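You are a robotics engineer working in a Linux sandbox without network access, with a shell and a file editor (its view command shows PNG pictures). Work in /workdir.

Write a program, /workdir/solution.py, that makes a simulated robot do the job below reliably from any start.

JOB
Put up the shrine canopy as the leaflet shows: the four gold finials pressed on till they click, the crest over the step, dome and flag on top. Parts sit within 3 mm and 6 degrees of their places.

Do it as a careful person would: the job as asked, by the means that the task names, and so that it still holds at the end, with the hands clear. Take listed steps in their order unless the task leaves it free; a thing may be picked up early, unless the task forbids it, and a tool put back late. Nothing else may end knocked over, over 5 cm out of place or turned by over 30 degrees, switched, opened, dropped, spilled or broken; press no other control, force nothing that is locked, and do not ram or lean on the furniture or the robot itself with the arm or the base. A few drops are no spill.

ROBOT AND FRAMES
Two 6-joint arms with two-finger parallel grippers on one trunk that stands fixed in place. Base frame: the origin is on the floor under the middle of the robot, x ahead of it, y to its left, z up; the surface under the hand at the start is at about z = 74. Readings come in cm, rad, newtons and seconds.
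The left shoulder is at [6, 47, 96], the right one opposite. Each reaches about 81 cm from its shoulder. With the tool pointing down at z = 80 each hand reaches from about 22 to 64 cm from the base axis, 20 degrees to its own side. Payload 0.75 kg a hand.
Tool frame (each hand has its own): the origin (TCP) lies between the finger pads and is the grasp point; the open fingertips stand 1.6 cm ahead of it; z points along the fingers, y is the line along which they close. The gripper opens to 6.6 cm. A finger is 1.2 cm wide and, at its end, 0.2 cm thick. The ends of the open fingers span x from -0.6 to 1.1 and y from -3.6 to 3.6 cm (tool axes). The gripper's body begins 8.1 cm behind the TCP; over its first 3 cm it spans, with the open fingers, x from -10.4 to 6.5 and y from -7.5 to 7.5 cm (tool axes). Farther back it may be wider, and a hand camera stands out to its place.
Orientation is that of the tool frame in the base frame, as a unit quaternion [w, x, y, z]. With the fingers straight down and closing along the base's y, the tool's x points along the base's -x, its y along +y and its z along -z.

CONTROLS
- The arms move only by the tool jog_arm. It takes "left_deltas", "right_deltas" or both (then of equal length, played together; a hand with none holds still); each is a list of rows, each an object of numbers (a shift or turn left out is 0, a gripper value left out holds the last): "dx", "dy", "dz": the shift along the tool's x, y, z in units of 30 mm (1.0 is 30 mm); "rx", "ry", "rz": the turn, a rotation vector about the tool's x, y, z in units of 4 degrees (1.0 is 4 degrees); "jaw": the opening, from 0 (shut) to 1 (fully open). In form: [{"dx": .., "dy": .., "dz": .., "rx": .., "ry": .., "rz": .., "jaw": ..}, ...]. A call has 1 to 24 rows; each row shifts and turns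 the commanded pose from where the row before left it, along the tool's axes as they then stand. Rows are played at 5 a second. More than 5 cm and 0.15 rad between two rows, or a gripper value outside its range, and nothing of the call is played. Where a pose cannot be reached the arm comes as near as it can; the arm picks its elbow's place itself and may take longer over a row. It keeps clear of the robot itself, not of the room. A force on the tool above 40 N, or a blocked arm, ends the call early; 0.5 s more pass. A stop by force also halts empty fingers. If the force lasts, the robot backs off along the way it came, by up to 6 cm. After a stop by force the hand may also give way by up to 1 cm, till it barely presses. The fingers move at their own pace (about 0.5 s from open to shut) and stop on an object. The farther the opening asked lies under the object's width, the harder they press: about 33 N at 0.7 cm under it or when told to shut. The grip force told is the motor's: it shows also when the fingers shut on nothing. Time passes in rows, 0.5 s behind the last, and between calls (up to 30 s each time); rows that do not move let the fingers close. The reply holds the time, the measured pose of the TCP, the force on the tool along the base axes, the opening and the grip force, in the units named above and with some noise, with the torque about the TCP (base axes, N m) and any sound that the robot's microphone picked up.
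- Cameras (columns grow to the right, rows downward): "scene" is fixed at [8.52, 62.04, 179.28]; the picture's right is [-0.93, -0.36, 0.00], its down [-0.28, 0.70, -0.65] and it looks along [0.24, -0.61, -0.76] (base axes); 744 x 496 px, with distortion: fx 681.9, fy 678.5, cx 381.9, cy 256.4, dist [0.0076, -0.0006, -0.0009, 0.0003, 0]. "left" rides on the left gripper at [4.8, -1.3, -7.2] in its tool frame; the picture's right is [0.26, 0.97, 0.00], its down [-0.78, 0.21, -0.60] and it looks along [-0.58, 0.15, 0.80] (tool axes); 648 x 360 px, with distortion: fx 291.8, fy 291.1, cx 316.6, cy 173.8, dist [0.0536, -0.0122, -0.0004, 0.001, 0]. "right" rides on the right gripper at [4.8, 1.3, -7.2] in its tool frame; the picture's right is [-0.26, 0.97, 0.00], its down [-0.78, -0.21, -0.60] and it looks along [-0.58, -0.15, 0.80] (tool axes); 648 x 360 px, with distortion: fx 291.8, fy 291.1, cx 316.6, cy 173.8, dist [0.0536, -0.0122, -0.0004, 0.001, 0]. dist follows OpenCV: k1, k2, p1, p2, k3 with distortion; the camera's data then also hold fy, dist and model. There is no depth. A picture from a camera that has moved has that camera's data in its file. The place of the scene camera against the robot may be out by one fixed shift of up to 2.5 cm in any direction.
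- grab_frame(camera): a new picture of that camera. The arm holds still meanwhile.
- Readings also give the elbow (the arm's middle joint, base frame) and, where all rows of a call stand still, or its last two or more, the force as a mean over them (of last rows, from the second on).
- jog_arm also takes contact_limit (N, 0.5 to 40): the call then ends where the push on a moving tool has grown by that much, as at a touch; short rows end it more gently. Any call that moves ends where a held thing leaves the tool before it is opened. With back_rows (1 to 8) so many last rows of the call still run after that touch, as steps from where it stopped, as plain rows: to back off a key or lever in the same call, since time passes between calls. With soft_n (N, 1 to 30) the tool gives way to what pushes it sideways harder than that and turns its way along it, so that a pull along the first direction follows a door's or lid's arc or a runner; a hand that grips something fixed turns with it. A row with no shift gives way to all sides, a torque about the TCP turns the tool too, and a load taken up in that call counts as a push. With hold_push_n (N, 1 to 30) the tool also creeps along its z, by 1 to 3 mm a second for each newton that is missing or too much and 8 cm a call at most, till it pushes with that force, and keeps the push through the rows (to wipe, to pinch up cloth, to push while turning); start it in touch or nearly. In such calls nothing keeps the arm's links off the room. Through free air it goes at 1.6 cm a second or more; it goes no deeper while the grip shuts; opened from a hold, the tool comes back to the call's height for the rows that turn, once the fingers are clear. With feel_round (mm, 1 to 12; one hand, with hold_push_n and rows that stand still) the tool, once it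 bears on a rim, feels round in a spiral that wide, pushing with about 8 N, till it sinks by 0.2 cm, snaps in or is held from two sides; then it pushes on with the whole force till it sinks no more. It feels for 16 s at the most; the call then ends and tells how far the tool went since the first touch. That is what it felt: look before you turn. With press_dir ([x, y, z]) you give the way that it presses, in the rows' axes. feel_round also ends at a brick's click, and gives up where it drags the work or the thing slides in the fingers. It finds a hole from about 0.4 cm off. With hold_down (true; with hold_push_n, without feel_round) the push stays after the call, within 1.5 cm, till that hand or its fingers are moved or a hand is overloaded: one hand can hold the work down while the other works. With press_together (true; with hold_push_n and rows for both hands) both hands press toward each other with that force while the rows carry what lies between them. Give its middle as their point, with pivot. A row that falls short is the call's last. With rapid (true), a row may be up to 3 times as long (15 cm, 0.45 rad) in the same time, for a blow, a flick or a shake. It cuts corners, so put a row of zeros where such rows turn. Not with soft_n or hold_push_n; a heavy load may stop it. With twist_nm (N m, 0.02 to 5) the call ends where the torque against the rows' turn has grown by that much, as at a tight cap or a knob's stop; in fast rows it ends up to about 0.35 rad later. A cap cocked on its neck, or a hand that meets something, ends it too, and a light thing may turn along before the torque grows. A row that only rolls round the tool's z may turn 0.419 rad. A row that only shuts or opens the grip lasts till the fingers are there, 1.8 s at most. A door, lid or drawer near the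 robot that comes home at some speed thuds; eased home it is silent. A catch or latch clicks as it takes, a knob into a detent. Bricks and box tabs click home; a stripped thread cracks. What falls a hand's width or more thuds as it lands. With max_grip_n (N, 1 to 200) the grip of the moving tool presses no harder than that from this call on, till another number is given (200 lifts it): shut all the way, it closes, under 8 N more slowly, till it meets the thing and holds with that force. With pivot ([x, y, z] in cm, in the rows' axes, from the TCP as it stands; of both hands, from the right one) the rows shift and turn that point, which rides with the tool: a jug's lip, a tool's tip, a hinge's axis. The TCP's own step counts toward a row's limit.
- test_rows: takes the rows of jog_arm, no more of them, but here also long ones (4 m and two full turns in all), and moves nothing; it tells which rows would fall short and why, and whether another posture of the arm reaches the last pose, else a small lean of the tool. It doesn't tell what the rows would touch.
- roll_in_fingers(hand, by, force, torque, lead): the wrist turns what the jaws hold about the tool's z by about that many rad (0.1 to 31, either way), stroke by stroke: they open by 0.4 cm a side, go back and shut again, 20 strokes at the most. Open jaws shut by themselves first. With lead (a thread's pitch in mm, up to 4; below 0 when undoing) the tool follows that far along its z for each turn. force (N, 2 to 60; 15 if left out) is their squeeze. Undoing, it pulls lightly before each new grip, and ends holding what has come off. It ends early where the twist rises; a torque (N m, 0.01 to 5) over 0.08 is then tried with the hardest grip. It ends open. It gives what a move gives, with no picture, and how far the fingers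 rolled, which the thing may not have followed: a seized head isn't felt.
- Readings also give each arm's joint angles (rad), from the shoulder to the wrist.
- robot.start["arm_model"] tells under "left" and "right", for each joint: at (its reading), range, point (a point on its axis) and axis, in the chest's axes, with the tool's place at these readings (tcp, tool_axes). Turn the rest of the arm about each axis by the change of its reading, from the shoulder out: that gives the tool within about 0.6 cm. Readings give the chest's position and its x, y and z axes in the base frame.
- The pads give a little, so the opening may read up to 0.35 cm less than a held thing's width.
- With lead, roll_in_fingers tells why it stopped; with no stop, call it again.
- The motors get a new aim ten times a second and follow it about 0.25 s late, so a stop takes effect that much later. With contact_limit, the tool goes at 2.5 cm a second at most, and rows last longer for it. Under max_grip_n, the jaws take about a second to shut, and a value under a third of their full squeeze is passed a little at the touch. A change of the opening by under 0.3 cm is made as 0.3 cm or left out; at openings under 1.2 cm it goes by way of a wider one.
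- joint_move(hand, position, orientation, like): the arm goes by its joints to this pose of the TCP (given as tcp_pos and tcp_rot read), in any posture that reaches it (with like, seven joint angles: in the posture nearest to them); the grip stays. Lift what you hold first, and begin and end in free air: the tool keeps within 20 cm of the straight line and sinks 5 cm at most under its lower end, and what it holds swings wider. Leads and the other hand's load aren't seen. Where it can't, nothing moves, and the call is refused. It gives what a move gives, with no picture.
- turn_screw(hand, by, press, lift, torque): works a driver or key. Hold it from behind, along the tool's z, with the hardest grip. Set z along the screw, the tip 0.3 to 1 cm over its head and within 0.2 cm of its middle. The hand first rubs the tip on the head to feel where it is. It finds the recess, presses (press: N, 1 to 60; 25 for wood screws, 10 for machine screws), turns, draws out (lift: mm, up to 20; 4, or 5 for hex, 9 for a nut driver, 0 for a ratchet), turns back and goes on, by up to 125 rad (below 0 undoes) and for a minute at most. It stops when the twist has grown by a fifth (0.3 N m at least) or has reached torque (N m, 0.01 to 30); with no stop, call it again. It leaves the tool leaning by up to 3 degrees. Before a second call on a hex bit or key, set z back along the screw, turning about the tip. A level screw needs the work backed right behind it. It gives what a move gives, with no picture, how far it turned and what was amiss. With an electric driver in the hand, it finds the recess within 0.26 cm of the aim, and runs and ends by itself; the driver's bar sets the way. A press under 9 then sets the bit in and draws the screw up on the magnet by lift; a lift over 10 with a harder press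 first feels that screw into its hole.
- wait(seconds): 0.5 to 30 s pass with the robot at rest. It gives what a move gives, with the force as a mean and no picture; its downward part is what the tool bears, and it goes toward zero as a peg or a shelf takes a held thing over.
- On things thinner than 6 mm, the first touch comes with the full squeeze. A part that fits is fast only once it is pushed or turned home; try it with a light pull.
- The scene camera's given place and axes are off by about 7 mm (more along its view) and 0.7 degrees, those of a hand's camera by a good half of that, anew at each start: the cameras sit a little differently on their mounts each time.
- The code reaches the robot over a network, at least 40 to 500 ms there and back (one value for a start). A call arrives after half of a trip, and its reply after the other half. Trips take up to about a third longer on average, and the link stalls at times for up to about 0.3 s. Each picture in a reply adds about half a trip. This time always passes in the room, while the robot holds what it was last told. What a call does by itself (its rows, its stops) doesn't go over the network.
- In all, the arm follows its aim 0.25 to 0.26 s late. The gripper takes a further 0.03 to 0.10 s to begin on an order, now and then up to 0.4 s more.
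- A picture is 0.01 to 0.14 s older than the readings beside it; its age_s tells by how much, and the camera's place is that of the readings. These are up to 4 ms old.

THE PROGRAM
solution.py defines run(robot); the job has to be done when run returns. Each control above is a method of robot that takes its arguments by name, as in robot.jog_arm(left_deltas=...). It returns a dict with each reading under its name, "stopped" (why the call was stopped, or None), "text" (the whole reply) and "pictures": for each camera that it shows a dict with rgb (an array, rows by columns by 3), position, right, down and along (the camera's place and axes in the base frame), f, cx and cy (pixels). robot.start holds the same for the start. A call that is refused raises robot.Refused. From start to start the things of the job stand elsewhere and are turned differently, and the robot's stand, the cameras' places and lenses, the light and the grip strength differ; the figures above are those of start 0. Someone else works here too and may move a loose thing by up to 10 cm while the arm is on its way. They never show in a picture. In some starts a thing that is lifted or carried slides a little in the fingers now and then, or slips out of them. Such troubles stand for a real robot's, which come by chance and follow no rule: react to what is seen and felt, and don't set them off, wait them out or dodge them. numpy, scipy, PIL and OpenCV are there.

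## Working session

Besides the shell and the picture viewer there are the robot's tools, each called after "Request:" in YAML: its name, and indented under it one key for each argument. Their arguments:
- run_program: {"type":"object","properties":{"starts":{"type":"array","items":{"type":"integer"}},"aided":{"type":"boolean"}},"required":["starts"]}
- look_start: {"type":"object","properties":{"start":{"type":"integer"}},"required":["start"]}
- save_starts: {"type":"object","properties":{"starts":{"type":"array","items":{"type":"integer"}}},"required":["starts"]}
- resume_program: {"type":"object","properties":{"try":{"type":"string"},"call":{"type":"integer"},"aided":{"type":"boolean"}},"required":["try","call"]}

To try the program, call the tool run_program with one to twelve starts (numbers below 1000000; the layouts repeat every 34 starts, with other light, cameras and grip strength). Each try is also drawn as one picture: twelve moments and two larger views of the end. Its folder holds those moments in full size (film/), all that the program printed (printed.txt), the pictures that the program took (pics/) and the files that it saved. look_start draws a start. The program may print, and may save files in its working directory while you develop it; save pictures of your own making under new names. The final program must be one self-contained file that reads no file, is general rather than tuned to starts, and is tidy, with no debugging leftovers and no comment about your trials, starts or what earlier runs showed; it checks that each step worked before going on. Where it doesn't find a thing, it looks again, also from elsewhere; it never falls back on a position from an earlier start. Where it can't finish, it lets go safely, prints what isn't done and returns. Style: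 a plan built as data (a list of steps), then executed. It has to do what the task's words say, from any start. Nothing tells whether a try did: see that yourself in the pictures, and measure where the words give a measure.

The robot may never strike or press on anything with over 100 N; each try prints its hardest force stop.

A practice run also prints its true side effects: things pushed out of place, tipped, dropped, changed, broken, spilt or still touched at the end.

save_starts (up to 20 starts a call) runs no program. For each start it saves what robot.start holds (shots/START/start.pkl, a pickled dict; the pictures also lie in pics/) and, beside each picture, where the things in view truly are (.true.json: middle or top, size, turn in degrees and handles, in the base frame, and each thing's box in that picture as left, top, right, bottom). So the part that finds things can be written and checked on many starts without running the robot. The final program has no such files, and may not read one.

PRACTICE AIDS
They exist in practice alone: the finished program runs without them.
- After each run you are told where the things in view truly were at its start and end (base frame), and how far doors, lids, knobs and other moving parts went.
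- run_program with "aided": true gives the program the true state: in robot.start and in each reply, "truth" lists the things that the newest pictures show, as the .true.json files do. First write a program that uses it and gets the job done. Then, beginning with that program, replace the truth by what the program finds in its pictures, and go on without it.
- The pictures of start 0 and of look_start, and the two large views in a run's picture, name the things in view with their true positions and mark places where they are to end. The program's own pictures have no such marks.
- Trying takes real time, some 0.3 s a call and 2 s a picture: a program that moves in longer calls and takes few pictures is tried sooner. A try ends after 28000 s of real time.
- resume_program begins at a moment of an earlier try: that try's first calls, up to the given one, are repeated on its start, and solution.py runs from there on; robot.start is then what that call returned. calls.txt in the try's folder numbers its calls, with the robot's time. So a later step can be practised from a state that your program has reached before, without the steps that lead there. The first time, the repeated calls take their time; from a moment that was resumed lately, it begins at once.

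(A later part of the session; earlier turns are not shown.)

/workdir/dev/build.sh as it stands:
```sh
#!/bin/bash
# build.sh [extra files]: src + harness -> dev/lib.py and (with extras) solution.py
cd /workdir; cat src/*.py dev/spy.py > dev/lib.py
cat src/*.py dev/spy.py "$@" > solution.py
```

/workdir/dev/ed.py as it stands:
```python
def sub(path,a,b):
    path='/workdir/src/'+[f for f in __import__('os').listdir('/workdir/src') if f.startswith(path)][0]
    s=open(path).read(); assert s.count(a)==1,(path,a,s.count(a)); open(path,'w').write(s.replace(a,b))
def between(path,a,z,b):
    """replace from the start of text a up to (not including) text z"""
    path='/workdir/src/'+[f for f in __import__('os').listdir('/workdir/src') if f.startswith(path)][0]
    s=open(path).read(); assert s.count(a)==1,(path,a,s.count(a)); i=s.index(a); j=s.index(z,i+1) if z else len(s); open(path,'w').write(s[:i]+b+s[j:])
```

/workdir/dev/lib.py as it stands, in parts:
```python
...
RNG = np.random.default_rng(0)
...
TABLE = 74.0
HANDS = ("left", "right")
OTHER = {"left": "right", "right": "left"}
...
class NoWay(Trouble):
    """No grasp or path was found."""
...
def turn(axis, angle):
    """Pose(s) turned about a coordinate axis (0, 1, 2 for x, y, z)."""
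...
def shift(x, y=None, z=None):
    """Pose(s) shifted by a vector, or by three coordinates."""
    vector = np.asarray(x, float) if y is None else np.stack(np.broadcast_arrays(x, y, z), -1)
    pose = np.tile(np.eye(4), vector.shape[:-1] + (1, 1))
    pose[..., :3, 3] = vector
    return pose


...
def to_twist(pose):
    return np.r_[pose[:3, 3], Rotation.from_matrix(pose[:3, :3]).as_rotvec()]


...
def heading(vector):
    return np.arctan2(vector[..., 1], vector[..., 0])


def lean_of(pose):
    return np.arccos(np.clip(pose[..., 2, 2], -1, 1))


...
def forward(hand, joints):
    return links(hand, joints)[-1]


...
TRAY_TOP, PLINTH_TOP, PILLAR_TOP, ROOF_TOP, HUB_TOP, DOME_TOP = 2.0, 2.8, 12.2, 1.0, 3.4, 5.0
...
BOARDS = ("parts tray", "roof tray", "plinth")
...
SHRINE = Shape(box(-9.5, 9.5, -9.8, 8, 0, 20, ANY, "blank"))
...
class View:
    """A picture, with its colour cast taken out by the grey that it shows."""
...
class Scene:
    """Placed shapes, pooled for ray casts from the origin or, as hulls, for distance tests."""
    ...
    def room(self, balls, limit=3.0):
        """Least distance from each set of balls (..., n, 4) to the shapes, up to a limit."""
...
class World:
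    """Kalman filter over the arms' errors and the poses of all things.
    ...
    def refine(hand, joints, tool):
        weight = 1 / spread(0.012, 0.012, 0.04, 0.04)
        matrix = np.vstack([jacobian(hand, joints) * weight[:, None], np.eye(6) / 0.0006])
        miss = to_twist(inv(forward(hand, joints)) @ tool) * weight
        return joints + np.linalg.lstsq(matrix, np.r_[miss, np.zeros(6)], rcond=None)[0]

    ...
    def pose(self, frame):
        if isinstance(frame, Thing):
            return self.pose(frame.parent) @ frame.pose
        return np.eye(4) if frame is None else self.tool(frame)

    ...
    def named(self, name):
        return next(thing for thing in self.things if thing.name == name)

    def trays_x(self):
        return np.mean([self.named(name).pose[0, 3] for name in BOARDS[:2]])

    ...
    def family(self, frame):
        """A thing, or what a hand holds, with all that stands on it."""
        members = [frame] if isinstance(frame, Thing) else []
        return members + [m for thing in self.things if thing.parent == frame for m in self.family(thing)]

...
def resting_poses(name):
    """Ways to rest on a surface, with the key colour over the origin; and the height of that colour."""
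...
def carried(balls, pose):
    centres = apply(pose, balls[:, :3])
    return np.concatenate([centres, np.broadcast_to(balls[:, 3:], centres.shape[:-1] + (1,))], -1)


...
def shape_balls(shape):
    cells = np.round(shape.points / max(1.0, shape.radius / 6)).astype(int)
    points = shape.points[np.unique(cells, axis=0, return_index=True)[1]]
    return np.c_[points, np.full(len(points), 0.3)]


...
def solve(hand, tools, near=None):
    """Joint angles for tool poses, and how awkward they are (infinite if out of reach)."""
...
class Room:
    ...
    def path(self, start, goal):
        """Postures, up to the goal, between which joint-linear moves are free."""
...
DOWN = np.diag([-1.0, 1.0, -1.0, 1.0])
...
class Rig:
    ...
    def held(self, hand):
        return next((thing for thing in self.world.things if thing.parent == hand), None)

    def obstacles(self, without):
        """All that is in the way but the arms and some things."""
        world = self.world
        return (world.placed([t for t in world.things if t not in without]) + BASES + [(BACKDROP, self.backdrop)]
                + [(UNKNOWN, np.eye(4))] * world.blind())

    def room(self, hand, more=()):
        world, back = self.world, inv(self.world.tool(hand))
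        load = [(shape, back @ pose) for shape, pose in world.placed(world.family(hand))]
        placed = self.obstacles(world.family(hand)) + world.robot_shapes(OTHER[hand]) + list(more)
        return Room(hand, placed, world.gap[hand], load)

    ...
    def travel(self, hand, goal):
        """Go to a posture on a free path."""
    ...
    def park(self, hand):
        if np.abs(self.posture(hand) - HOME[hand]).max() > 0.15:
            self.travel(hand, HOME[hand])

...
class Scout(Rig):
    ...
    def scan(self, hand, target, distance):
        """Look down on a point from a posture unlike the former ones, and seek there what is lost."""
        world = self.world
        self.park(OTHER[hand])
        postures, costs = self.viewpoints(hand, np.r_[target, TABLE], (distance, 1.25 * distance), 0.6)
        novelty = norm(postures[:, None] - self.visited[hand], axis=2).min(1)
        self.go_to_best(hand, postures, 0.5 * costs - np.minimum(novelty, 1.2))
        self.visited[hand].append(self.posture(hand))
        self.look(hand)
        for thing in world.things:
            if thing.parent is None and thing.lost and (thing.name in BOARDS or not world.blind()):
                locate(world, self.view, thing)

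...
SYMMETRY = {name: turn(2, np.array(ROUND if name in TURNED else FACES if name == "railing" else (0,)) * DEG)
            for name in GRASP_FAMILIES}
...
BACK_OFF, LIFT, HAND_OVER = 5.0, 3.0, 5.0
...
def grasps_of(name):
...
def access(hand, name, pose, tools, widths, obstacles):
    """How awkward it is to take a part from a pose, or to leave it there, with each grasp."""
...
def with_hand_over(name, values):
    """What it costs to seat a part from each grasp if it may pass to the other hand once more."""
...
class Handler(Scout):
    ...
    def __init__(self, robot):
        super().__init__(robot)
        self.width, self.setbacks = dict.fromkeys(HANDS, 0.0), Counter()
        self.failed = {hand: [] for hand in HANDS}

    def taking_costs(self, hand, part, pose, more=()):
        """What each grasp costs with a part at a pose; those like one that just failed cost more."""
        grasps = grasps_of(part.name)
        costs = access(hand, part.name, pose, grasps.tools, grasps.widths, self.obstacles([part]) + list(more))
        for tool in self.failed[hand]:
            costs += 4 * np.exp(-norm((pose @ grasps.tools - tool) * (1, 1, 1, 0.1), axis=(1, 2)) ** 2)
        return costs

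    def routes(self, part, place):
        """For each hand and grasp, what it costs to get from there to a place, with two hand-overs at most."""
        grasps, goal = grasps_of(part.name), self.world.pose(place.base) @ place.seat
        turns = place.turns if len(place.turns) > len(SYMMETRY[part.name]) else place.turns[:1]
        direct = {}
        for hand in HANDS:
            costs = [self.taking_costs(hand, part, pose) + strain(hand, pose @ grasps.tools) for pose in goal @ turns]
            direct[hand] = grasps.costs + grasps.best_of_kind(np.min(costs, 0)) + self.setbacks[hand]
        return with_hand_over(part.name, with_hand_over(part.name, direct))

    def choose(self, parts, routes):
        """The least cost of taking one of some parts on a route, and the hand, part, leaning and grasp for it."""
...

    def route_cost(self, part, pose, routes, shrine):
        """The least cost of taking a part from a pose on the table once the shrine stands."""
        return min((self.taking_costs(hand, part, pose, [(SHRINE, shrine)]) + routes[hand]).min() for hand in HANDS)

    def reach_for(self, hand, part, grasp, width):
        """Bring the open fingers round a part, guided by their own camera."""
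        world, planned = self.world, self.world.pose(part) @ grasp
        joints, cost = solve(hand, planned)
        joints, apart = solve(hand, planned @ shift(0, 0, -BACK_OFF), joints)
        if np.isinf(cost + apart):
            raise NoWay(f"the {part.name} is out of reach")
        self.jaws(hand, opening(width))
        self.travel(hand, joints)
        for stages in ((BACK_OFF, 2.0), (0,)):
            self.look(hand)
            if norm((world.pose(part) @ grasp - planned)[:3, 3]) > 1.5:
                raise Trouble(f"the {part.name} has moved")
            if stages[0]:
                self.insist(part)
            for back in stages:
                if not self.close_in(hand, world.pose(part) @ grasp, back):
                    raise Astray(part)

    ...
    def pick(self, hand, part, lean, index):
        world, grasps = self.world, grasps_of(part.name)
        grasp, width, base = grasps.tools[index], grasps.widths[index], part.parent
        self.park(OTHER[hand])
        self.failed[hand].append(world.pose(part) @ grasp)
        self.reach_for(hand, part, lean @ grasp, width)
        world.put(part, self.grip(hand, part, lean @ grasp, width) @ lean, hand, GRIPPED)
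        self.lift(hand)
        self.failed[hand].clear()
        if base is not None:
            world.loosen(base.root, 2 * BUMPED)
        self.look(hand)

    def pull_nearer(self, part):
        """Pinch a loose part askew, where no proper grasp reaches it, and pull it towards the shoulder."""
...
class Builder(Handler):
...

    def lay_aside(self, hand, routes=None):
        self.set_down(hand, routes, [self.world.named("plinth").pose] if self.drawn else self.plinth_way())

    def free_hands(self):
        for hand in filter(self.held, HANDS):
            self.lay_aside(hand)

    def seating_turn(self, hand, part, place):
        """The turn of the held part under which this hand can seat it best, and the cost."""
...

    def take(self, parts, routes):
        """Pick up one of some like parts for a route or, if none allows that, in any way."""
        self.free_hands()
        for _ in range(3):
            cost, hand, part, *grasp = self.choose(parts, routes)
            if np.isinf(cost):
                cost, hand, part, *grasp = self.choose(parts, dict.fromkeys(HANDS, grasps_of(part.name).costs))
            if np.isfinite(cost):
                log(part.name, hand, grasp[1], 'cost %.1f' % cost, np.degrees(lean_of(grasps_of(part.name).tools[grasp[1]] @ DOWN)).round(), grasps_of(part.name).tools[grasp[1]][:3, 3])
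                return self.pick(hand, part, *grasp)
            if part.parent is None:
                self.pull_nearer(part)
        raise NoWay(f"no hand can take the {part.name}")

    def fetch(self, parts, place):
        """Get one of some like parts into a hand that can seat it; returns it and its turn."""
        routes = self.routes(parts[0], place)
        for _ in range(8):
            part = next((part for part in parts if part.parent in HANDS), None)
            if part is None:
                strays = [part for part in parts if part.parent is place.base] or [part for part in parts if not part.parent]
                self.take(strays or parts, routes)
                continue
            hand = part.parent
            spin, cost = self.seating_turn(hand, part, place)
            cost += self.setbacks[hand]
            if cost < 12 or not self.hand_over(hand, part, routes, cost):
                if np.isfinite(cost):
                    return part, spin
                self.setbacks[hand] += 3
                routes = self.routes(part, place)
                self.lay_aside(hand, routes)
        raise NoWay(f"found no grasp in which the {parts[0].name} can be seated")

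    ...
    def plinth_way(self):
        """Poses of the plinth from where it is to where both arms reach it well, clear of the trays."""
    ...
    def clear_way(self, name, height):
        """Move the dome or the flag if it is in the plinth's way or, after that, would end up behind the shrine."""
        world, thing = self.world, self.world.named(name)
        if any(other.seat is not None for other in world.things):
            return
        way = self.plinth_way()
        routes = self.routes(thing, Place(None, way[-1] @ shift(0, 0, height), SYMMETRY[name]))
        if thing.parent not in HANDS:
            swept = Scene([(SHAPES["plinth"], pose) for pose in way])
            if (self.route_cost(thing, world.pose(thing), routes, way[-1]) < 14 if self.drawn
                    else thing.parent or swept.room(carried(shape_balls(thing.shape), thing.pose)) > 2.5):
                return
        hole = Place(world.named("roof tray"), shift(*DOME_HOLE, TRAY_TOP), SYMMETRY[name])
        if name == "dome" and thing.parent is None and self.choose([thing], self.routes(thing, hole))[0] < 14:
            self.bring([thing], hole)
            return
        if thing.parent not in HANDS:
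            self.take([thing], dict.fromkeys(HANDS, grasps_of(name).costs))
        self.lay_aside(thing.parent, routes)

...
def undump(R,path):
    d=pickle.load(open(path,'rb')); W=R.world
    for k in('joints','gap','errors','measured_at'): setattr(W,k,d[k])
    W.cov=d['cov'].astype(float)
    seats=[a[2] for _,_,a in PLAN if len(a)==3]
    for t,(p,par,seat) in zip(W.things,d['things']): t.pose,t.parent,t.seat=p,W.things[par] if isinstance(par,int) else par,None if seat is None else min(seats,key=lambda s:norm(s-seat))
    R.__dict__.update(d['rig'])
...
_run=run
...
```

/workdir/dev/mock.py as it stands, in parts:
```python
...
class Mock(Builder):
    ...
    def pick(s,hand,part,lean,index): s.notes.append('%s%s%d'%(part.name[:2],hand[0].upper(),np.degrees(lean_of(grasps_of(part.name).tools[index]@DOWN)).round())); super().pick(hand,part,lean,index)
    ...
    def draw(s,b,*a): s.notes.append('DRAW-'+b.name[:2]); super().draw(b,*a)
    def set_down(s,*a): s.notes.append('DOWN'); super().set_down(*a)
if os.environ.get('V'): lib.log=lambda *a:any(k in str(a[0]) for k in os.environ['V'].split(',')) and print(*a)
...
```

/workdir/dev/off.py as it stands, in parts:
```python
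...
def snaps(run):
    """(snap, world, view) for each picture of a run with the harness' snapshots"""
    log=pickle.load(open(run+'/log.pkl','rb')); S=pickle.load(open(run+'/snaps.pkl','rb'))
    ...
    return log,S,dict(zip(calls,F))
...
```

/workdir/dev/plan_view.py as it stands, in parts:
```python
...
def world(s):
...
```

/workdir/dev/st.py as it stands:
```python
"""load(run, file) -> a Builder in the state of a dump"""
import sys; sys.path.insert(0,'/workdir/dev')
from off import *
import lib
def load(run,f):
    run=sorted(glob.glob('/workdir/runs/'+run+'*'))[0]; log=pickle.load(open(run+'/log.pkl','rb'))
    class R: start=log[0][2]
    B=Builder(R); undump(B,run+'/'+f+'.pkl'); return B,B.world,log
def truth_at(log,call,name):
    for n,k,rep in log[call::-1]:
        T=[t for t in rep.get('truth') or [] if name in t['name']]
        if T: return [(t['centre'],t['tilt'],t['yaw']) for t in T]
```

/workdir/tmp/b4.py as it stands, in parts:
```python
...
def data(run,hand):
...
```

```bash
cd /workdir && cat > tmp/b5.py <<'EOF'
import sys; sys.path.insert(0,'/workdir/dev'); sys.path.insert(0,'/workdir/tmp')
from b4 import *
for run in sorted(glob.glob('/workdir/runs/029*'))+sorted(glob.glob('/workdir/runs/027*'))[:4]:
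    log=pickle.load(open(run+'/log.pkl','rb'))
    for h in HANDS:
        D=data(run,h); C=np.array([d[3] for d in D])
        T=np.array([forward(h,World.refine(h,d[1],d[2])) for d in D])
        A=np.concatenate([T[:,:3,:3],np.tile(np.eye(3),(len(T),1,1))],2).reshape(-1,6); b=(C-T)[:,:3,3].ravel()*10
        s=np.linalg.lstsq(A,b,rcond=None)[0]; r=norm((b-A@s).reshape(-1,3),axis=1)
        # rotation: C = Rb T Rm
        M=inv(T[0])@C[0]; w=np.array([Rotation.from_matrix((c@inv(t@M))[:3,:3]).as_rotvec() for t,c in zip(T,C)])*1000
        s2=np.linalg.lstsq(A,w.ravel(),rcond=None)[0]; r2=norm((w.ravel()-A@s2).reshape(-1,3),axis=1)
        print(run[-10:],h[0],s[:3],'res mm',np.percentile(r,[50,90,99,100]),'rot base',s2[3:],'res',np.percentile(r2,[50,90,99,100]),[(D[i][0],log[D[i][4]][0]) for i in np.nonzero(r>.9)[0]][:4])
np.set_printoptions(precision=6); print(D[5][5]['position'],D[5][5]['right'],log[20][2].get('left_tcp_pos'))
EOF
python3 tmp/b5.py
```

```text
29_start11 l [ 48.35 -12.84 -72.39] res mm [0.22 0.36 0.58 1.14] rot base [-1.01  0.51 -0.52] res [0.74 1.28 1.72 2.8 ] [(374, 'jog_arm'), (1288, 'wait')]
29_start11 r [ 47.89  12.73 -71.83] res mm [0.21 0.35 0.5  0.66] rot base [-1.11  0.46 -0.46] res [0.73 1.17 1.82 2.04] []
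29_start12 l [ 48.35 -12.81 -72.39] res mm [0.21 0.39 0.73 0.9 ] rot base [-0.06 -0.47  0.36] res [0.67 1.19 1.72 1.84] []
29_start12 r [ 48.34  12.84 -72.41] res mm [0.22 0.34 0.52 0.54] rot base [-0.16 -0.27  0.37] res [0.78 1.22 1.54 1.64] []
29_start13 l [ 48.35 -12.81 -72.46] res mm [0.23 0.38 0.64 1.16] rot base [-0.49 -0.22  0.27] res [0.66 1.16 1.52 1.64] [(684, 'jog_arm')]
29_start13 r [ 48.35  12.8  -72.4 ] res mm [0.24 0.39 0.49 0.53] rot base [-0.6  -0.07  0.47] res [0.75 1.15 1.82 2.28] []
29_start14 l [ 48.39 -12.83 -72.39] res mm [0.24 0.41 0.58 0.86] rot base [-0.62 -0.23 -0.57] res [0.68 1.18 1.65 1.73] []
29_start14 r [ 48.35  12.81 -72.39] res mm [0.22 0.38 0.57 1.19] rot base [-0.84  0.   -0.51] res [0.75 1.26 3.02 4.63] [(657, 'jog_arm')]
029_start2 l [ 48.34 -12.81 -72.36] res mm [0.21 0.33 0.5  0.51] rot base [-0.31  0.47 -0.16] res [0.68 1.   1.56 1.77] []
029_start2 r [ 48.36  12.8  -72.43] res mm [0.22 0.39 0.61 0.66] rot base [-0.46  0.62 -0.26] res [0.81 1.51 2.42 2.56] []
029_start5 l [ 48.35 -12.83 -72.38] res mm [0.22 0.39 0.6  0.7 ] rot base [0.97 0.33 0.88] res [0.72 1.19 1.59 5.64] []
029_start5 r [ 48.36  12.78 -72.4 ] res mm [0.21 0.4  0.85 1.56] rot base [0.86 0.33 0.89] res [0.78 1.25 2.9  4.41] [(887, 'wait'), (888, 'wait')]
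029_start8 l [ 48.36 -12.85 -72.37] res mm [0.23 0.41 0.81 1.18] rot base [-0.79 -0.13 -0.83] res [0.74 1.36 2.45 4.03] [(607, 'wait')]
029_start8 r [ 46.93  12.44 -70.36] res mm [0.23 0.38 0.68 1.15] rot base [-0.95 -0.01 -0.66] res [0.81 1.31 2.79 4.89] [(170, 'jog_arm')]
029_start9 l [ 48.34 -12.81 -72.43] res mm [0.25 0.44 0.61 1.62] rot base [-0.13  0.92  0.04] res [0.73 1.23 2.03 3.78] [(217, 'jog_arm')]
029_start9 r [ 47.96  12.66 -71.83] res mm [0.25 0.43 0.82 1.74] rot base [-0.21  1.09  0.35] res [0.79 1.35 2.29 2.97] [(555, 'jog_arm'), (988, 'wait')]
027_start1 l [ 48.35 -12.81 -72.42] res mm [0.22 0.37 0.62 0.82] rot base [-1.16  0.77  0.84] res [0.64 1.07 1.53 1.82] []
027_start1 r [ 48.34  12.83 -72.39] res mm [0.22 0.37 0.47 0.48] rot base [-1.52  0.74  1.11] res [0.73 1.13 1.49 1.55] []
27_start10 l [ 48.35 -12.8  -72.39] res mm [0.23 0.4  0.66 1.32] rot base [-1.92  0.65  0.5 ] res [0.75 1.28 1.92 4.02] [(494, 'jog_arm')]
27_start10 r [ 48.38  12.82 -72.38] res mm [0.24 0.38 0.63 0.93] rot base [-2.09  0.46  0.62] res [0.71 1.2  1.94 3.71] [(863, 'wait')]
027_start2 l [ 48.33 -12.81 -72.38] res mm [0.24 0.43 1.14 3.45] rot base [-0.09  0.58 -0.34] res [0.79 1.34 5.92 6.85] [(142, 'jog_arm'), (280, 'wait'), (451, 'jog_arm'), (727, 'jog_arm')]
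027_start2 r [ 48.38  12.8  -72.44] res mm [0.24 0.42 0.57 0.92] rot base [-0.22  0.64 -0.08] res [0.78 1.34 1.78 2.73] [(639, 'jog_arm')]
027_start3 l [ 48.36 -12.81 -72.43] res mm [0.22 0.34 0.85 1.27] rot base [ 0.7   0.44 -0.53] res [0.66 1.25 2.44 5.16] [(159, 'jog_arm'), (352, 'jog_arm')]
027_start3 r [ 48.36  12.81 -72.43] res mm [0.24 0.37 0.44 0.62] rot base [ 0.51  0.55 -0.58] res [0.72 1.27 1.68 2.24] []
[ 34.34 -38.87  98.61] [ 0.8307  0.5562 -0.0253] [25.62, 47.89, 107.61]
```

```bash
cd /workdir && cat > tmp/e2.py <<'EOF'
import sys; sys.path.insert(0,'/workdir/dev')
from ed import *
between('60','            picture = self.robot.grab_frame','            self.sights.append','''            self.view = View(hand, world.lens[hand], self.robot.grab_frame(camera=hand)["pictures"][hand]["rgb"])
''')
EOF
python3 tmp/e2.py
awk '/== flag/,/== look/' runs/029_start11/log.txt | cut -c1-170 | head -50;  awk '/== flag/,/== look/' runs/029_start14/log.txt | cut -c1-170 | head -40
```

```text
1097 == flag t 1131.4 cpu 192
1097 flag right 542 cost 7.3 100.0 [0.   1.28 0.42]
1112 REFUSED joint_move it found no way there; nothing moved
1114 REFUSED joint_move it found no way there; nothing moved
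1117 REFUSED joint_move it found no way there; nothing moved
1155    tip [-0.08 -0.21  3.16] rot [ 0.05  1.08 -0.57] [8.9, -11.0, 2.6] 43/48 36/70 0/0 19/26 [([36.9, -1.0, 104.0], 1)]
1158    tip [ 0.09 -0.11  1.31] rot [ 0.07  0.29 -0.44] [13.6, -16.1, 5.4] 46/50 42/71 13/18 20/27 [([37.0, -1.1, 102.1], 0)]
1164    tip [ 0.2  -0.08  0.02] rot [ 0.3  -0.12 -0.81] [10.2, -10.3, 4.0] 35/43 34/66 31/41 18/24 [([37.0, -1.2, 100.9], 1)]
1168    tip [ 0.13 -0.05  1.52] rot [ 0.21  0.15 -0.93] [13.4, -14.4, 5.9] 42/47 42/64 9/9 20/27 [([37.1, -1.1, 102.4], 1)]
1173    tip [ 0.18 -0.1  -0.  ] rot [ 0.29 -0.29 -1.19] [5.8, -7.8, 3.7] 35/41 35/68 29/39 20/27 [([37.0, -1.1, 100.9], 1)]
1178    tip [ 0.16 -0.07  1.82] rot [ 0.41 -0.36 -1.69] [-3.3, 3.9, -5.1] 42/47 44/64 0/0 49/52 [([37.0, -1.1, 102.7], 1)]
1181    tip [0.12 0.05 1.23] rot [ 0.29 -0.06 -0.24] [12.9, -13.8, 3.5] 45/47 41/65 10/12 46/51 [([37.2, -1.1, 102.1], 1)]
1187    tip [ 0.21 -0.07 -0.01] rot [ 1.07 -0.77 -0.53] [13.7, -13.7, 6.3] 37/45 34/67 27/33 43/46 [([37.0, -1.1, 100.9], 2)]
1191    tip [ 0.12 -0.16  1.3 ] rot [ 0.27  0.16 -0.66] [-12.7, 11.6, -6.6] 39/45 41/57 10/10 38/45 [([37.0, -1.1, 102.2], 1)]
1196    tip [ 0.2  -0.13 -0.03] rot [ 0.27 -0.51 -0.81] [11.6, -12.9, 7.4] 37/44 31/61 34/40 37/44 [([37.0, -1.2, 100.9], 1)]
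1199    tip [ 0.2  -0.06  1.86] rot [ 0.34 -0.39 -0.79] [-5.0, 4.2, -7.7] 43/48 40/63 0/0 45/49 [([37.0, -1.2, 102.7], 1)]
1202    tip [0.18 0.02 1.4 ] rot [ 0.21 -0.23 -0.06] [8.2, -8.7, 3.1] 43/50 44/64 8/9 32/43 [([37.2, -1.1, 102.2], 1)]
1207    tip [ 0.19  0.02 -0.03] rot [ 0.38 -0.77  0.09] [12.3, -13.4, 5.5] 38/44 32/63 31/34 35/43 [([37.1, -1.2, 100.9], 1)]
1210    tip [ 0.3  -0.03 -0.02] rot [ 0.58 -1.26 -0.43] [12.2, -14.0, 6.4] 38/45 29/62 29/37 33/40 [([37.1, -1.2, 100.9], 2)]
1214    tip [ 0.14 -0.04  1.3 ] rot [ 0.2  -0.49 -0.62] [-9.8, 9.5, -3.9] 41/48 40/61 8/9 35/38 [([37.1, -1.1, 102.2], 1)]
1220    tip [ 0.19 -0.12 -0.03] rot [ 0.53 -1.74 -0.79] [1.2, -1.6, 3.9] 39/43 38/62 36/39 35/39 [([37.0, -1.2, 100.9], 2)]
1225    tip [ 0.2  -0.07  1.73] rot [ 0.52 -1.46 -1.03] [-4.6, 4.7, -6.2] 40/49 38/65 3/3 47/50 [([37.0, -1.1, 102.6], 2)]
1228    tip [0.01 0.03 1.11] rot [ 0.11 -0.05 -0.13] [-11.2, 12.6, -7.2] 40/47 39/69 14/23 46/49 [([37.2, -1.0, 102.0], 1)]
1234    tip [ 0.16 -0.11 -0.02] rot [0.17 0.35 0.07] [9.0, -8.6, 14.2] 38/44 30/56 35/39 40/47 [([37.1, -1.4, 100.9], 0)]
1238    tip [ 0.45 -0.04  1.37] rot [-0.85 -3.64 -7.41] [12.2, -14.4, 3.5] 44/50 50/70 2/3 40/48 [([37.1, -1.5, 102.2], 1)]
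1244    tip [ 0.22 -0.14  0.02] rot [-0.05 -2.   -6.86] [11.4, -11.1, 8.9] 41/48 38/58 30/37 42/47 [([37.0, -1.2, 100.9], 2)]
1250    tip [ 0.26 -0.04  1.79] rot [ 0.37 -1.55 -7.47] [0.1, 0.7, -4.8] 47/54 30/49 0/0 43/47 [([37.1, -1.2, 102.6], 2)]
1250 !! TROUBLE the flag does not go in | fit bring run
1261    tip [ 0.04 -0.02  3.19] rot [ 0.22  1.21 -0.92] [2.0, -1.8, -5.2] 47/53 34/48 0/0 61/73 [([37.2, -1.1, 104.0], 1)]
1264    tip [ 0.17 -0.03  1.15] rot [ 0.02 -0.16  0.04] [12.0, -14.5, 3.9] 47/52 29/41 8/8 54/65 [([37.3, -1.2, 102.0], 1)]
1270    tip [ 0.16  0.06 -0.22] rot [ 0.54 -1.32  0.26] [8.4, -8.7, 4.8] 37/40 23/34 14/30 51/57 [([37.3, -1.1, 100.7], 2)]
1273    tip [ 0.21 -0.01 -0.49] rot [ 0.57 -2.01  0.14] [11.7, -13.8, 3.1] 38/42 19/24 11/38 48/54 [([37.2, -1.1, 100.4], 2)]
1276    tip [ 0.08  0.03 -1.44] rot [ 0.18 -0.54 -0.14] [-11.2, 11.4, -4.3] 36/41 14/19 27/40 45/50 [([37.3, -1.1, 99.5], 0)]
1281    seated [ 0.07  0.01 -0.01  0.27 -1.25 -1.13] 64/72 25/44 [([37.3, -1.1, 99.4], 0)]
1287    confirm flag [True, True]
1287 == look the shrine over t 1315.8 cpu 216
 931 == flag t 1221.1 cpu 158
 931 flag right 717 cost 8.7 115.0 [0.   1.27 0.36]
 985    tip [-0.09  0.09  3.15] rot [0.21 1.09 1.15] [3.3, -5.0, -3.2] 25/38 50/61 0/0 67/87 [([37.5, -14.1, 104.1], 1)]
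 988    tip [-0.01 -0.03  1.39] rot [-0.    0.32  1.27] [1.8, -3.4, 5.2] 35/37 54/61 0/0 68/86 [([37.4, -14.1, 102.4], 0)]
 993    tip [-0.11  0.01 -0.51] rot [0.22 0.85 1.16] [1.8, -2.5, 4.0] 31/35 36/40 0/0 71/77 [([37.4, -14.0, 100.5], 0)]
 996    tip [-0.09 -0.06 -1.28] rot [ 0.01  0.83 -0.49] [-0.3, -1.2, 4.1] 34/36 36/46 1/1 69/77 [([37.4, -14.0, 99.6], 1)]
 999    tip [ 0.01 -0.02 -1.46] rot [ 0.05 -0.27 -0.73] [12.5, -16.0, 0.6] 34/36 30/36 2/2 70/77 [([37.4, -14.0, 99.5], 1)]
1004    seated [-0.01 -0.01 -0.09 -0.53  0.19 -0.62] 49/54 35/46 [([37.5, -14.0, 99.4], 0)]
1013    confirm flag [None, True, True]
1013 !! TROUBLE the flag does not sit in its place | fit bring
1013 flag right 315 cost 1.1 0.0 [0.  0.  4.9]
1034    tip [-0.09  0.04  3.06] rot [ 0.04 -0.55 -0.32] [-7.0, -7.9, -4.7] 28/35 39/56 52/60 24/28 [([37.5, -14.0, 103.9], 2)]
1037    tip [-0.17  0.01  1.17] rot [ 0.21 -0.06  0.15] [13.4, 14.6, 7.2] 31/35 41/66 52/61 22/28 [([37.5, -13.9, 102.0], 2)]
1042    tip [-0.12  0.05 -0.12] rot [ 0.66 -0.06  0.04] [11.8, 12.1, 8.0] 30/35 35/62 46/57 21/26 [([37.6, -13.9, 100.7], 2)]
1045    tip [-0.14  0.04 -0.5 ] rot [0.78 0.39 0.1 ] [12.1, 13.8, 5.5] 28/34 32/60 48/57 17/27 [([37.6, -13.9, 100.3], 2)]
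1048    tip [-0.09  0.01 -1.37] rot [0.18 0.02 0.12] [1.6, 2.1, 5.7] 31/39 27/50 49/57 22/30 [([37.6, -13.9, 99.5], 2)]
1053    seated [-0.02  0.04  0.   -0.56  0.47 -0.51] 38/46 39/72 [([37.6, -14.0, 99.4], 0)]
1063    confirm flag [True, True]
1063 == look the shrine over t 1407.1 cpu 191
```

```bash
cd /workdir && bash dev/build.sh && cat > tmp/d3.py <<'EOF'
import sys; sys.path.insert(0,'/workdir/dev')
from st import *
B,W,log=load('029_start14','trouble_1013'); f=W.named('flag')
print(to_twist(inv(shift(0,0,5))@f.pose)*(1,1,1,57,57,57), truth_at(log,1013,'flag'),truth_at(log,1013,'plinth'),heading(W.pose(f)[:,0])*57.3,heading(W.pose(W.named('plinth'))[:,0])*57.3,heading(W.pose(W.named('dome'))[:,0])*57.3)
log,S,F=snaps('/workdir/runs/029_start14')
for s in S:
    if 1000<=s['call']<=1013: print(s['call'],s['hand'],[(n,p[:3,3],round(heading(p[:,0])*57.3,1),round(lean_of(p)*57.3,1),k) for n,p,k in s['things'] if n in('flag','dome')])
EOF
python3 tmp/d3.py
```

```text
[-0.15  0.09 -0.14 -0.04  1.23 -4.04] [([37.5, -14.0, 99.4], 0, -95.0)] [([36.8, -12.8, 75.4], 0, -91.0)] -94.56219441003975 -91.27733601721938 -90.510605533394
1003 left [('dome', array([ 37.62, -12.68,  92.48]), np.float64(-90.5), np.float64(0.5), (0, 0)), ('flag', array([ 37.57, -12.71,  97.4 ]), np.float64(-91.0), np.float64(0.7), (49, 54))]
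1004 right [('dome', array([ 37.62, -12.68,  92.48]), np.float64(-90.5), np.float64(0.6), (67, 71)), ('flag', array([ 37.57, -12.7 ,  97.38]), np.float64(-91.1), np.float64(0.5), (35, 46))]
1009 right [('dome', array([ 37.62, -12.69,  92.47]), np.float64(-90.5), np.float64(0.6), (54, 61)), ('flag', array([ 37.58, -12.69,  97.38]), np.float64(-91.7), np.float64(0.7), (44, 59))]
1012 right [('dome', array([ 37.62, -12.69,  92.47]), np.float64(-90.6), np.float64(0.6), (51, 53)), ('flag', array([ 37.62, -12.61,  97.37]), np.float64(-93.9), np.float64(1.1), (41, 52))]
1013 right [('dome', array([ 37.62, -12.7 ,  92.47]), np.float64(-90.5), np.float64(0.6), (55, 57)), ('flag', array([ 37.67, -12.57,  97.34]), np.float64(-94.6), np.float64(1.7), (43, 51))]
```

```bash
cd /workdir && cat > tmp/d3.py <<'EOF'
import sys,pickle,glob
for run in sorted(glob.glob('/workdir/runs/029*')+glob.glob('/workdir/runs/027*')):
    log=pickle.load(open(run+'/log.pkl','rb')); out=[]; last=None
    for c,(n,k,rep) in enumerate(log):
        T=[t for t in rep.get('truth') or [] if 'flag' in t['name'] and 99<t['centre'][2]<99.7]
        if T and (T[0]['yaw'],T[0]['tilt'])!=last: last=(T[0]['yaw'],T[0]['tilt']); out.append((c,n[:4],*last))
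    print(run[-10:],out)
EOF
python3 tmp/d3.py
```

```text
027_start1 [(980, 'jog_', -91.0, 1), (983, 'jog_', -91.0, 0)]
27_start10 [(1404, 'join', -148.0, 83), (1415, 'jog_', -148.0, 82), (1443, 'jog_', -86.0, 1), (1446, 'jog_', -86.0, 0)]
027_start2 []
027_start3 [(927, 'jog_', -91.0, 2), (930, 'jog_', -91.0, 0)]
027_start4 [(981, 'jog_', -91.0, 0)]
027_start5 [(944, 'jog_', -146.0, 0)]
027_start7 [(1142, 'join', -131.0, 94), (1215, 'jog_', -92.0, 1), (1216, 'grab', -91.0, 1), (1218, 'jog_', -92.0, 1), (1221, 'jog_', -92.0, 0)]
027_start8 []
29_start11 [(1118, 'join', 161.0, 69), (1274, 'jog_', -92.0, 0)]
29_start12 []
29_start13 [(944, 'jog_', -91.0, 0)]
29_start14 [(996, 'grab', -95.0, 1), (1001, 'jog_', -95.0, 0), (1024, 'jog_', -97.0, 1), (1046, 'jog_', -90.0, 2), (1050, 'jog_', -90.0, 0)]
029_start2 []
029_start5 [(873, 'jog_', -90.0, 2), (877, 'jog_', -90.0, 0)]
029_start8 []
029_start9 [(953, 'join', -90.0, 76), (971, 'jog_', -91.0, 1), (975, 'grab', -91.0, 2), (978, 'jog_', -91.0, 0)]
```

```bash
cd /workdir && cat > tmp/e3.py <<'EOF'
import sys; sys.path.insert(0,'/workdir/dev')
from ed import *
between('90','    def take(self','    def fetch(self','''    def take(self, parts, routes):
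        """Pick up one of some like parts for a route or, if none allows that, in any way."""
        for _ in range(5):
            self.free_hands()
            cost, hand, part, *grasp = self.choose(parts, routes)
            if np.isinf(cost) or len(self.failed[hand]) > 1:
                cost, hand, part, *grasp = self.choose(parts, dict.fromkeys(HANDS, grasps_of(part.name).costs))
            if np.isfinite(cost):
                log(part.name, hand, grasp[1], 'cost %.1f' % cost, np.degrees(lean_of(grasps_of(part.name).tools[grasp[1]] @ DOWN)).round(), grasps_of(part.name).tools[grasp[1]][:3, 3])
                with suppress(NoWay):
                    return self.pick(hand, part, *grasp)
            elif part.parent is None:
                self.pull_nearer(part)
        raise NoWay(f"no hand can take the {part.name}")

''')
sub('80','''        self.failed[hand].clear()
''','''        self.failed = {hand: [] for hand in HANDS}
''')
EOF
python3 tmp/e3.py; bash dev/build.sh; cat > tmp/d4.py <<'EOF'
import sys; sys.path.insert(0,'/workdir/dev')
from mock import *
M=Mock(12); undump(M,'/workdir/runs/029_start12/trouble_780.pkl'); M.setbacks=Counter()
lib.Builder=lambda r:M; lib.log=lambda *a:print(*a) if 'close' not in str(a[0]) and 'tip' not in str(a[0]) else 0
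lib._run(None); print(M.notes)
EOF
FAST=1 python3 tmp/d4.py 2>&1 | cut -c1-150 | tail -30
```

```text
finial right 143 cost 11.9 60.0 [ 0.3  -0.52  1.7 ]
finial left 85 cost 0.4 0.0 [0.   0.   2.05]
   spots 958 82 [0.02 0.03 0.07 0.11 0.15]
   spot costs [inf inf inf inf inf inf inf inf]
back right finial: there is no spot to lay the finial on
!! TROUBLE there is no spot to lay the finial on | fit bring fetch lay_aside set_down set_down
   spots 959 75 [0.02 0.04 0.08 0.14 0.21]
   spot costs [inf inf inf inf inf inf inf inf]
back right finial: there is no spot to lay the finial on
!! TROUBLE there is no spot to lay the finial on | fit bring fetch lay_aside set_down set_down
   spots 1011 72 [0.02 0.05 0.08 0.13 0.17]
   spot costs [inf inf inf inf inf inf inf inf]
back right finial: there is no spot to lay the finial on
!! TROUBLE there is no spot to lay the finial on | fit bring fetch lay_aside set_down set_down
   spots 922 76 [0.02 0.03 0.06 0.11 0.18]
   spot costs [inf inf inf inf inf inf inf inf]
back right finial: there is no spot to lay the finial on
!! TROUBLE there is no spot to lay the finial on | fit bring fetch lay_aside set_down set_down
   spots 956 81 [0.02 0.02 0.05 0.09 0.14]
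   spot costs [inf inf inf inf inf inf inf inf]
back right finial: there is no spot to lay the finial on
!! TROUBLE there is no spot to lay the finial on | fit bring fetch lay_aside set_down set_down
   spots 982 83 [0.02 0.03 0.06 0.09 0.13]
   spot costs [inf inf inf inf inf inf inf inf]
back right finial: there is no spot to lay the finial on
!! TROUBLE there is no spot to lay the finial on | fit bring fetch lay_aside set_down set_down
   spots 914 80 [0.02 0.02 0.05 0.09 0.15]
   spot costs [0.02 0.02 0.05 0.15 0.2  0.34 0.53 1.41]
Not done: back right finial, press the back right finial home, front right finial, press the front right finial home, back left finial, press the back
['fiR60', 'fiR60', 'fiL0', 'x', 'DOWN', 'x', 'DOWN', 'x', 'DOWN', 'x', 'DOWN', 'x', 'DOWN', 'x', 'DOWN', 'DOWN']
```

```bash
cd /workdir && (V=finial FAST=1 OMP_NUM_THREADS=1 python3 dev/mock.py $(seq 0 16) > tmp/mA.txt 2>&1 &) ; V=finial FAST=1 OMP_NUM_THREADS=1 python3 dev/mock.py $(seq 17 33) > tmp/mB.txt 2>&1; sleep 20; cat tmp/mA.txt tmp/mB.txt | awk '/^finial/{s=s" "substr($2,1,1)$5"/"$6} /cpu/{print $1,s,$NF; s=""}'
```

```text
0  r1.2/0.0 r1.4/15.0 r1.5/15.0 r2.1/30.0 OK
1  l3.7/45.0 l2.4/30.0 l1.6/15.0 l0.8/0.0 OK
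2  l3.4/45.0 l2.3/30.0 l1.4/15.0 l0.8/0.0 OK
3  r2.7/30.0 r3.8/30.0 l3.3/45.0 l2.2/30.0 OK
4  l3.3/45.0 l2.3/30.0 l1.4/15.0 l0.8/0.0 OK
5  l4.2/45.0 l2.9/45.0 l1.6/15.0 l1.6/15.0 OK
6  l2.8/30.0 l1.9/15.0 l1.1/0.0 l0.8/0.0 OK
7  r1.2/0.0 r1.5/15.0 r2.1/30.0 l3.2/30.0 OK
8  l4.5/45.0 l2.9/30.0 l1.8/15.0 l1.0/0.0 OK
9  l3.4/45.0 l2.4/30.0 l1.4/15.0 l0.8/0.0 OK
10  l4.1/45.0 l2.6/30.0 l2.3/30.0 l0.9/0.0 OK
11  l3.1/45.0 l2.1/15.0 l1.4/0.0 l0.8/0.0 OK
12  r3.8/30.0 r4.6/45.0 l3.8/45.0 l2.4/30.0 OK
13  r4.7/30.0 l2.8/45.0 l1.9/15.0 l1.1/0.0 OK
14  r2.9/30.0 r3.7/45.0 l2.4/30.0 l1.5/15.0 OK
15  l4.2/45.0 l2.6/30.0 l1.8/15.0 l0.9/0.0 OK
16  l2.6/30.0 l1.7/15.0 l1.0/0.0 l0.8/0.0 OK
17  r1.3/15.0 r1.5/15.0 r2.0/30.0 l2.0/15.0 OK
18  l2.5/30.0 l1.7/15.0 l0.8/0.0 l0.8/0.0 OK
19  l3.7/45.0 l2.8/30.0 l1.4/15.0 l0.9/0.0 OK
20  l4.6/45.0 l2.8/30.0 l2.0/15.0 l1.0/0.0 OK
21  l2.6/30.0 l1.8/15.0 l1.0/0.0 l0.8/0.0 OK
22  l2.9/30.0 l2.0/15.0 l1.3/0.0 l0.8/0.0 OK
23  r0.9/0.0 r1.3/15.0 r1.4/15.0 r2.1/30.0 OK
24  l7.0/45.0 l2.9/45.0 l1.9/15.0 l1.6/15.0 OK
25  r2.2/15.0 r3.1/30.0 l2.5/30.0 l1.7/15.0 OK
26  l3.2/45.0 l2.4/30.0 l1.4/15.0 l0.8/0.0 OK
27  r1.2/0.0 r1.4/15.0 r1.6/15.0 r2.5/30.0 OK
28  l3.0/30.0 l2.3/30.0 l1.1/0.0 l1.5/15.0 OK
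29  l4.8/45.0 l2.6/30.0 l2.3/30.0 l1.0/0.0 OK
30  l2.8/30.0 l1.9/15.0 l1.1/0.0 l0.8/0.0 OK
31  l7.5/45.0 l10.0/45.0 l2.9/45.0 l1.9/15.0 l1.7/15.0 OK
32  l0.4/0.0 r4.2/30.0 l3.2/45.0 l2.2/30.0 l1.3/15.0 OK
33  l2.8/30.0 l1.8/15.0 l1.1/0.0 l0.8/0.0 OK
```

```bash
cd /workdir && cat > tmp/e4.py <<'EOF'
import sys; sys.path.insert(0,'/workdir/dev')
from ed import *
sub('80','''        return with_hand_over(part.name, with_hand_over(part.name, direct))
''','''        if part.name == "finial":  # too small for two hands, it passes by way of the roof
            return {hand: np.minimum(direct[hand], HAND_OVER) for hand in HANDS}
        return with_hand_over(part.name, with_hand_over(part.name, direct))
''')
between('80','    def route_cost(','    def reach_for','''    def route_cost(self, part, pose, routes, way):
        """The least cost of taking a part from a pose once the shrine stands at the end of the plinth's way."""
        shrine = [(SHRINE, end) for end in way[-1:]]
        return min((self.taking_costs(hand, part, pose, shrine) + routes[hand]).min() for hand in HANDS)

''')
between('80','    def set_down(','        self.park(OTHER[hand])\n        self.travel(hand, solve(hand, shift(0, 0, 3)','''    def free_spots(self, part, way):
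        """Poses in which a part can rest on the table, off the plinth's way, or a finial on the roof."""
        world = self.world
        rests = np.concatenate([turn(2, RNG.uniform(0, 7, 1500)) @ poses[0] for poses, _ in resting_poses(part.name)])
        left, right = (world.named(name).pose[1, 3] for name in BOARDS[:2])
        spots = RNG.uniform((-17, right - 25, 0), (12, left + 25, 0), (len(rests), 3)) + (world.trays_x(), 0, TABLE)
        taken = Scene(self.obstacles(world.family(part)) + [(SHRINE, pose) for pose in way], hulls=True)
        poses = shift(spots) @ rests
        poses = poses[taken.room(carried(shape_balls(part.shape), poses)) > 2.5]
        if part.name == "finial" and not len(way):
            on_roof = world.pose(world.named("roof")) @ shift([-6.2, 6.2], 0, ROOF_TOP)
            poses = np.concatenate([spot @ SYMMETRY[part.name] for spot in on_roof] + [poses])
        return poses

    def set_down(self, hand, routes, way):
        """Lay a held part on a free spot from which, given routes, it can be taken on one."""
        world, part = self.world, self.held(hand)
        poses = shift(0, 0, 0.15) @ self.free_spots(part, way)
        tools = poses @ inv(part.pose)
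        costs = access(hand, part.name, np.eye(4), tools, np.full(len(tools), self.width[hand] + 0.1),
                       self.obstacles(world.family(part)))
        log('   spots', len(poses), np.isfinite(costs).sum(), np.sort(costs)[:40:8])
        spots = np.nonzero(costs < costs.min(initial=np.inf) + 4)[0][:40]
        costs = [costs[k] + (self.route_cost(part, poses[k], routes, way) if routes else 0) for k in spots]
        log('   spot costs', np.sort(costs)[::4])
        if not np.isfinite(costs).any():
            raise NoWay(f"there is no spot to lay the {part.name} on")
        tool = tools[spots[np.argmin(costs)]]
''')
between('90','    def lay_aside(','    def free_hands','''    def lay_aside(self, hand, routes=None):
        """Set a part down where neither the plinth nor the shrine will be."""
        if self.world.named("roof").seat is not None:
            self.set_down(hand, routes, [])
        else:
            self.set_down(hand, routes, [self.world.named("plinth").pose] if self.drawn else self.plinth_way())

''')
sub('90','routes, way[-1]) < 14','routes, way) < 14')
EOF
python3 tmp/e4.py; bash dev/build.sh; FAST=1 python3 tmp/d4.py 2>&1 | cut -c1-150 | tail -30;  V=finial,spot FAST=1 OMP_NUM_THREADS=1 python3 dev/mock.py 24 31 32 13
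```

```text
finial left 357 cost 5.0 0.0 [0.   0.   2.05]
   spots 1016 89 [0.1  0.1  0.11 0.17 0.2 ]
   spot costs [5.14 5.15 5.16 5.22 5.24 5.34 5.4  5.42 5.48 5.71]
finial left 357 cost 5.0 0.0 [0.   0.   2.05]
   spots 1026 89 [0.07 0.08 0.09 0.12 0.15]
   spot costs [5.12 5.13 5.15 5.17 5.23 5.27 5.35 5.4  5.57 6.21]
finial left 357 cost 5.0 0.0 [0.   0.   2.05]
   spots 1022 77 [0.03 0.04 0.07 0.08 0.15]
   spot costs [5.07 5.08 5.12 5.18 5.24 5.26 5.39 5.59 5.78 7.1 ]
finial left 357 cost 5.0 0.0 [0.   0.   2.05]
   spots 1028 90 [0.03 0.03 0.04 0.06 0.1 ]
   spot costs [5.07 5.08 5.1  5.12 5.16 5.28 5.37 5.45 6.1  6.57]
back right finial: found no grasp in which the finial can be seated
!! TROUBLE found no grasp in which the finial can be seated | fit bring fetch
finial left 357 cost 5.0 0.0 [0.   0.   2.05]
   spots 1002 76 [0.11 0.12 0.14 0.18 0.23]
   spot costs [5.16 5.17 5.19 5.22 5.24 5.28 5.35 5.4  5.52 5.86]
finial left 374 cost 5.0 0.0 [0.   0.   2.05]
   spots 971 75 [0.08 0.08 0.1  0.13 0.17]
   spot costs [5.13 5.13 5.14 5.18 5.21 5.26 5.3  5.46 5.64 6.33]
finial left 374 cost 5.0 0.0 [0.   0.   2.05]
   spots 980 90 [0.09 0.09 0.1  0.13 0.16]
   spot costs [5.14 5.14 5.17 5.21 5.24 5.3  5.34 5.42 5.5  6.84]
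finial left 374 cost 5.0 0.0 [0.   0.   2.05]
   spots 1006 67 [0.04 0.05 0.09 0.16 0.2 ]
   spot costs [5.08 5.1  5.12 5.19 5.24 5.34 5.44 5.47 5.86 6.42]
back right finial: found no grasp in which the finial can be seated
!! TROUBLE found no grasp in which the finial can be seated | fit bring fetch
Not done: back right finial, press the back right finial home, front right finial, press the front right finial home, back left finial, press the back
['fiL0', 'x', 'DOWN', 'fiL0', 'x', 'DOWN', 'fiL0', 'x', 'DOWN', 'fiL0', 'x', 'DOWN', 'fiL0', 'x', 'DOWN', 'fiL0', 'x', 'DOWN', 'fiL0', 'x', 'DOWN', 'f
finial left 51 cost 5.4 0.0 [0.   0.   2.05]
   spots 936 114 [0.04 0.04 0.06 0.08 0.1 ]
   spot costs [5.08 5.09 5.13 5.14 5.18 5.22 5.35 5.43 5.47 5.63]
finial left 51 cost 5.0 0.0 [0.   0.   2.05]
   spots 977 119 [0.11 0.11 0.13 0.16 0.18]
   spot costs [5.16 5.18 5.23 5.27 5.29 5.31 5.45 5.49 5.57 5.81]
finial left 34 cost 5.0 0.0 [0.   0.   2.05]
   spots 968 110 [0.11 0.11 0.12 0.15 0.17]
   spot costs [5.15 5.16 5.19 5.22 5.24 5.31 5.36 5.39 5.53 5.66]
finial left 17 cost 5.0 0.0 [0.   0.   2.05]
   spots 961 108 [0.01 0.02 0.03 0.05 0.08]
   spot costs [5.06 5.08 5.09 5.13 5.16 5.26 5.35 5.42 5.55 5.7 ]
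finial left 34 cost 5.0 0.0 [0.   0.   2.05]
   spots 1017 111 [0.11 0.11 0.12 0.14 0.16]
   spot costs [3.49 5.16 5.18 5.21 5.24 5.26 5.33 5.41 5.49 5.53]
finial right 392 cost 1.1 15.0 [-0.17  0.05  2.03]
finial left 73 cost 2.8 45.0 [-0.25 -0.43  1.84]
finial left 18 cost 1.9 15.0 [-0.17 -0.05  2.03]
finial left 359 cost 1.6 15.0 [-0.13  0.13  2.03]
24 cpu 80 111 doR0 DRAW-pl scL45 raL45 > raL16 piR45 piL15 piL45 piL15 roR0 fiL0 x DOWN fiL0 x DOWN fiL0 x DOWN fiL0 x DOWN [back right finial: found no grasp in which the finial can be] fiL0 x DOWN fiR15 fiL45 fiL15 fiL15 crR0 doR0 flR100 > OK
finial left 51 cost 5.4 0.0 [0.   0.   2.05]
   spots 1005 121 [0.07 0.09 0.11 0.13 0.16]
   spot costs [2.86 5.13 5.15 5.19 5.21 5.23 5.26 5.27 5.33 5.45]
finial right 188 cost 1.1 15.0 [ 0.17 -0.05  2.03]
finial left 39 cost 2.9 45.0 [-0.43 -0.25  1.84]
finial left 35 cost 1.9 15.0 [-0.16 -0.09  2.03]
finial left 359 cost 1.7 15.0 [-0.13  0.13  2.03]
31 cpu 16 97 doR0 DRAW-pl scL45 raL45 > raL16 piL60 piL15 piL45 piL15 roR0 fiL0 x DOWN fiR15 fiL45 fiL15 fiL15 crR0 doR0 flR90 > OK
finial left 51 cost 5.4 0.0 [0.   0.   2.05]
   spots 867 134 [0.04 0.04 0.04 0.05 0.07]
   spot costs [2.81 5.09 5.1  5.12 5.15 5.16 5.2  5.28 5.31 5.45]
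finial right 241 cost 2.7 30.0 [0.3  0.17 1.96]
finial left 39 cost 3.2 45.0 [-0.43 -0.25  1.84]
finial left 3 cost 2.2 30.0 [-0.35  0.    1.96]
finial left 52 cost 1.3 15.0 [-0.13 -0.13  2.03]
32 cpu 13 98 doR0 DRAW-pl scL45 raL45 > raL16 piL15 > piL30 piL45 piL30 roR0 fiL0 x DOWN fiR30 fiL45 fiL30 fiL15 crR0 doR0 flR100 > OK
   spots 709 93 [0.11 0.11 0.12 0.13 0.15]
   spot costs [5.81 5.82 5.84 5.92 6.11 6.35 6.87 7.43 8.1  8.13]
finial right 190 cost 4.7 30.0 [ 0.34 -0.09  1.96]
finial left 90 cost 2.8 45.0 [-0.13 -0.48  1.84]
finial left 52 cost 1.9 15.0 [-0.13 -0.13  2.03]
finial left 68 cost 1.1 0.0 [0.   0.   2.05]
13 cpu 12 93 flR90 DOWN DRAW-pl scL30 raR16 raL30 piR45 piL15 piL45 piL15 roR0 fiR30 fiL45 fiL15 fiL0 crR0 doR0 flR105 > OK
```

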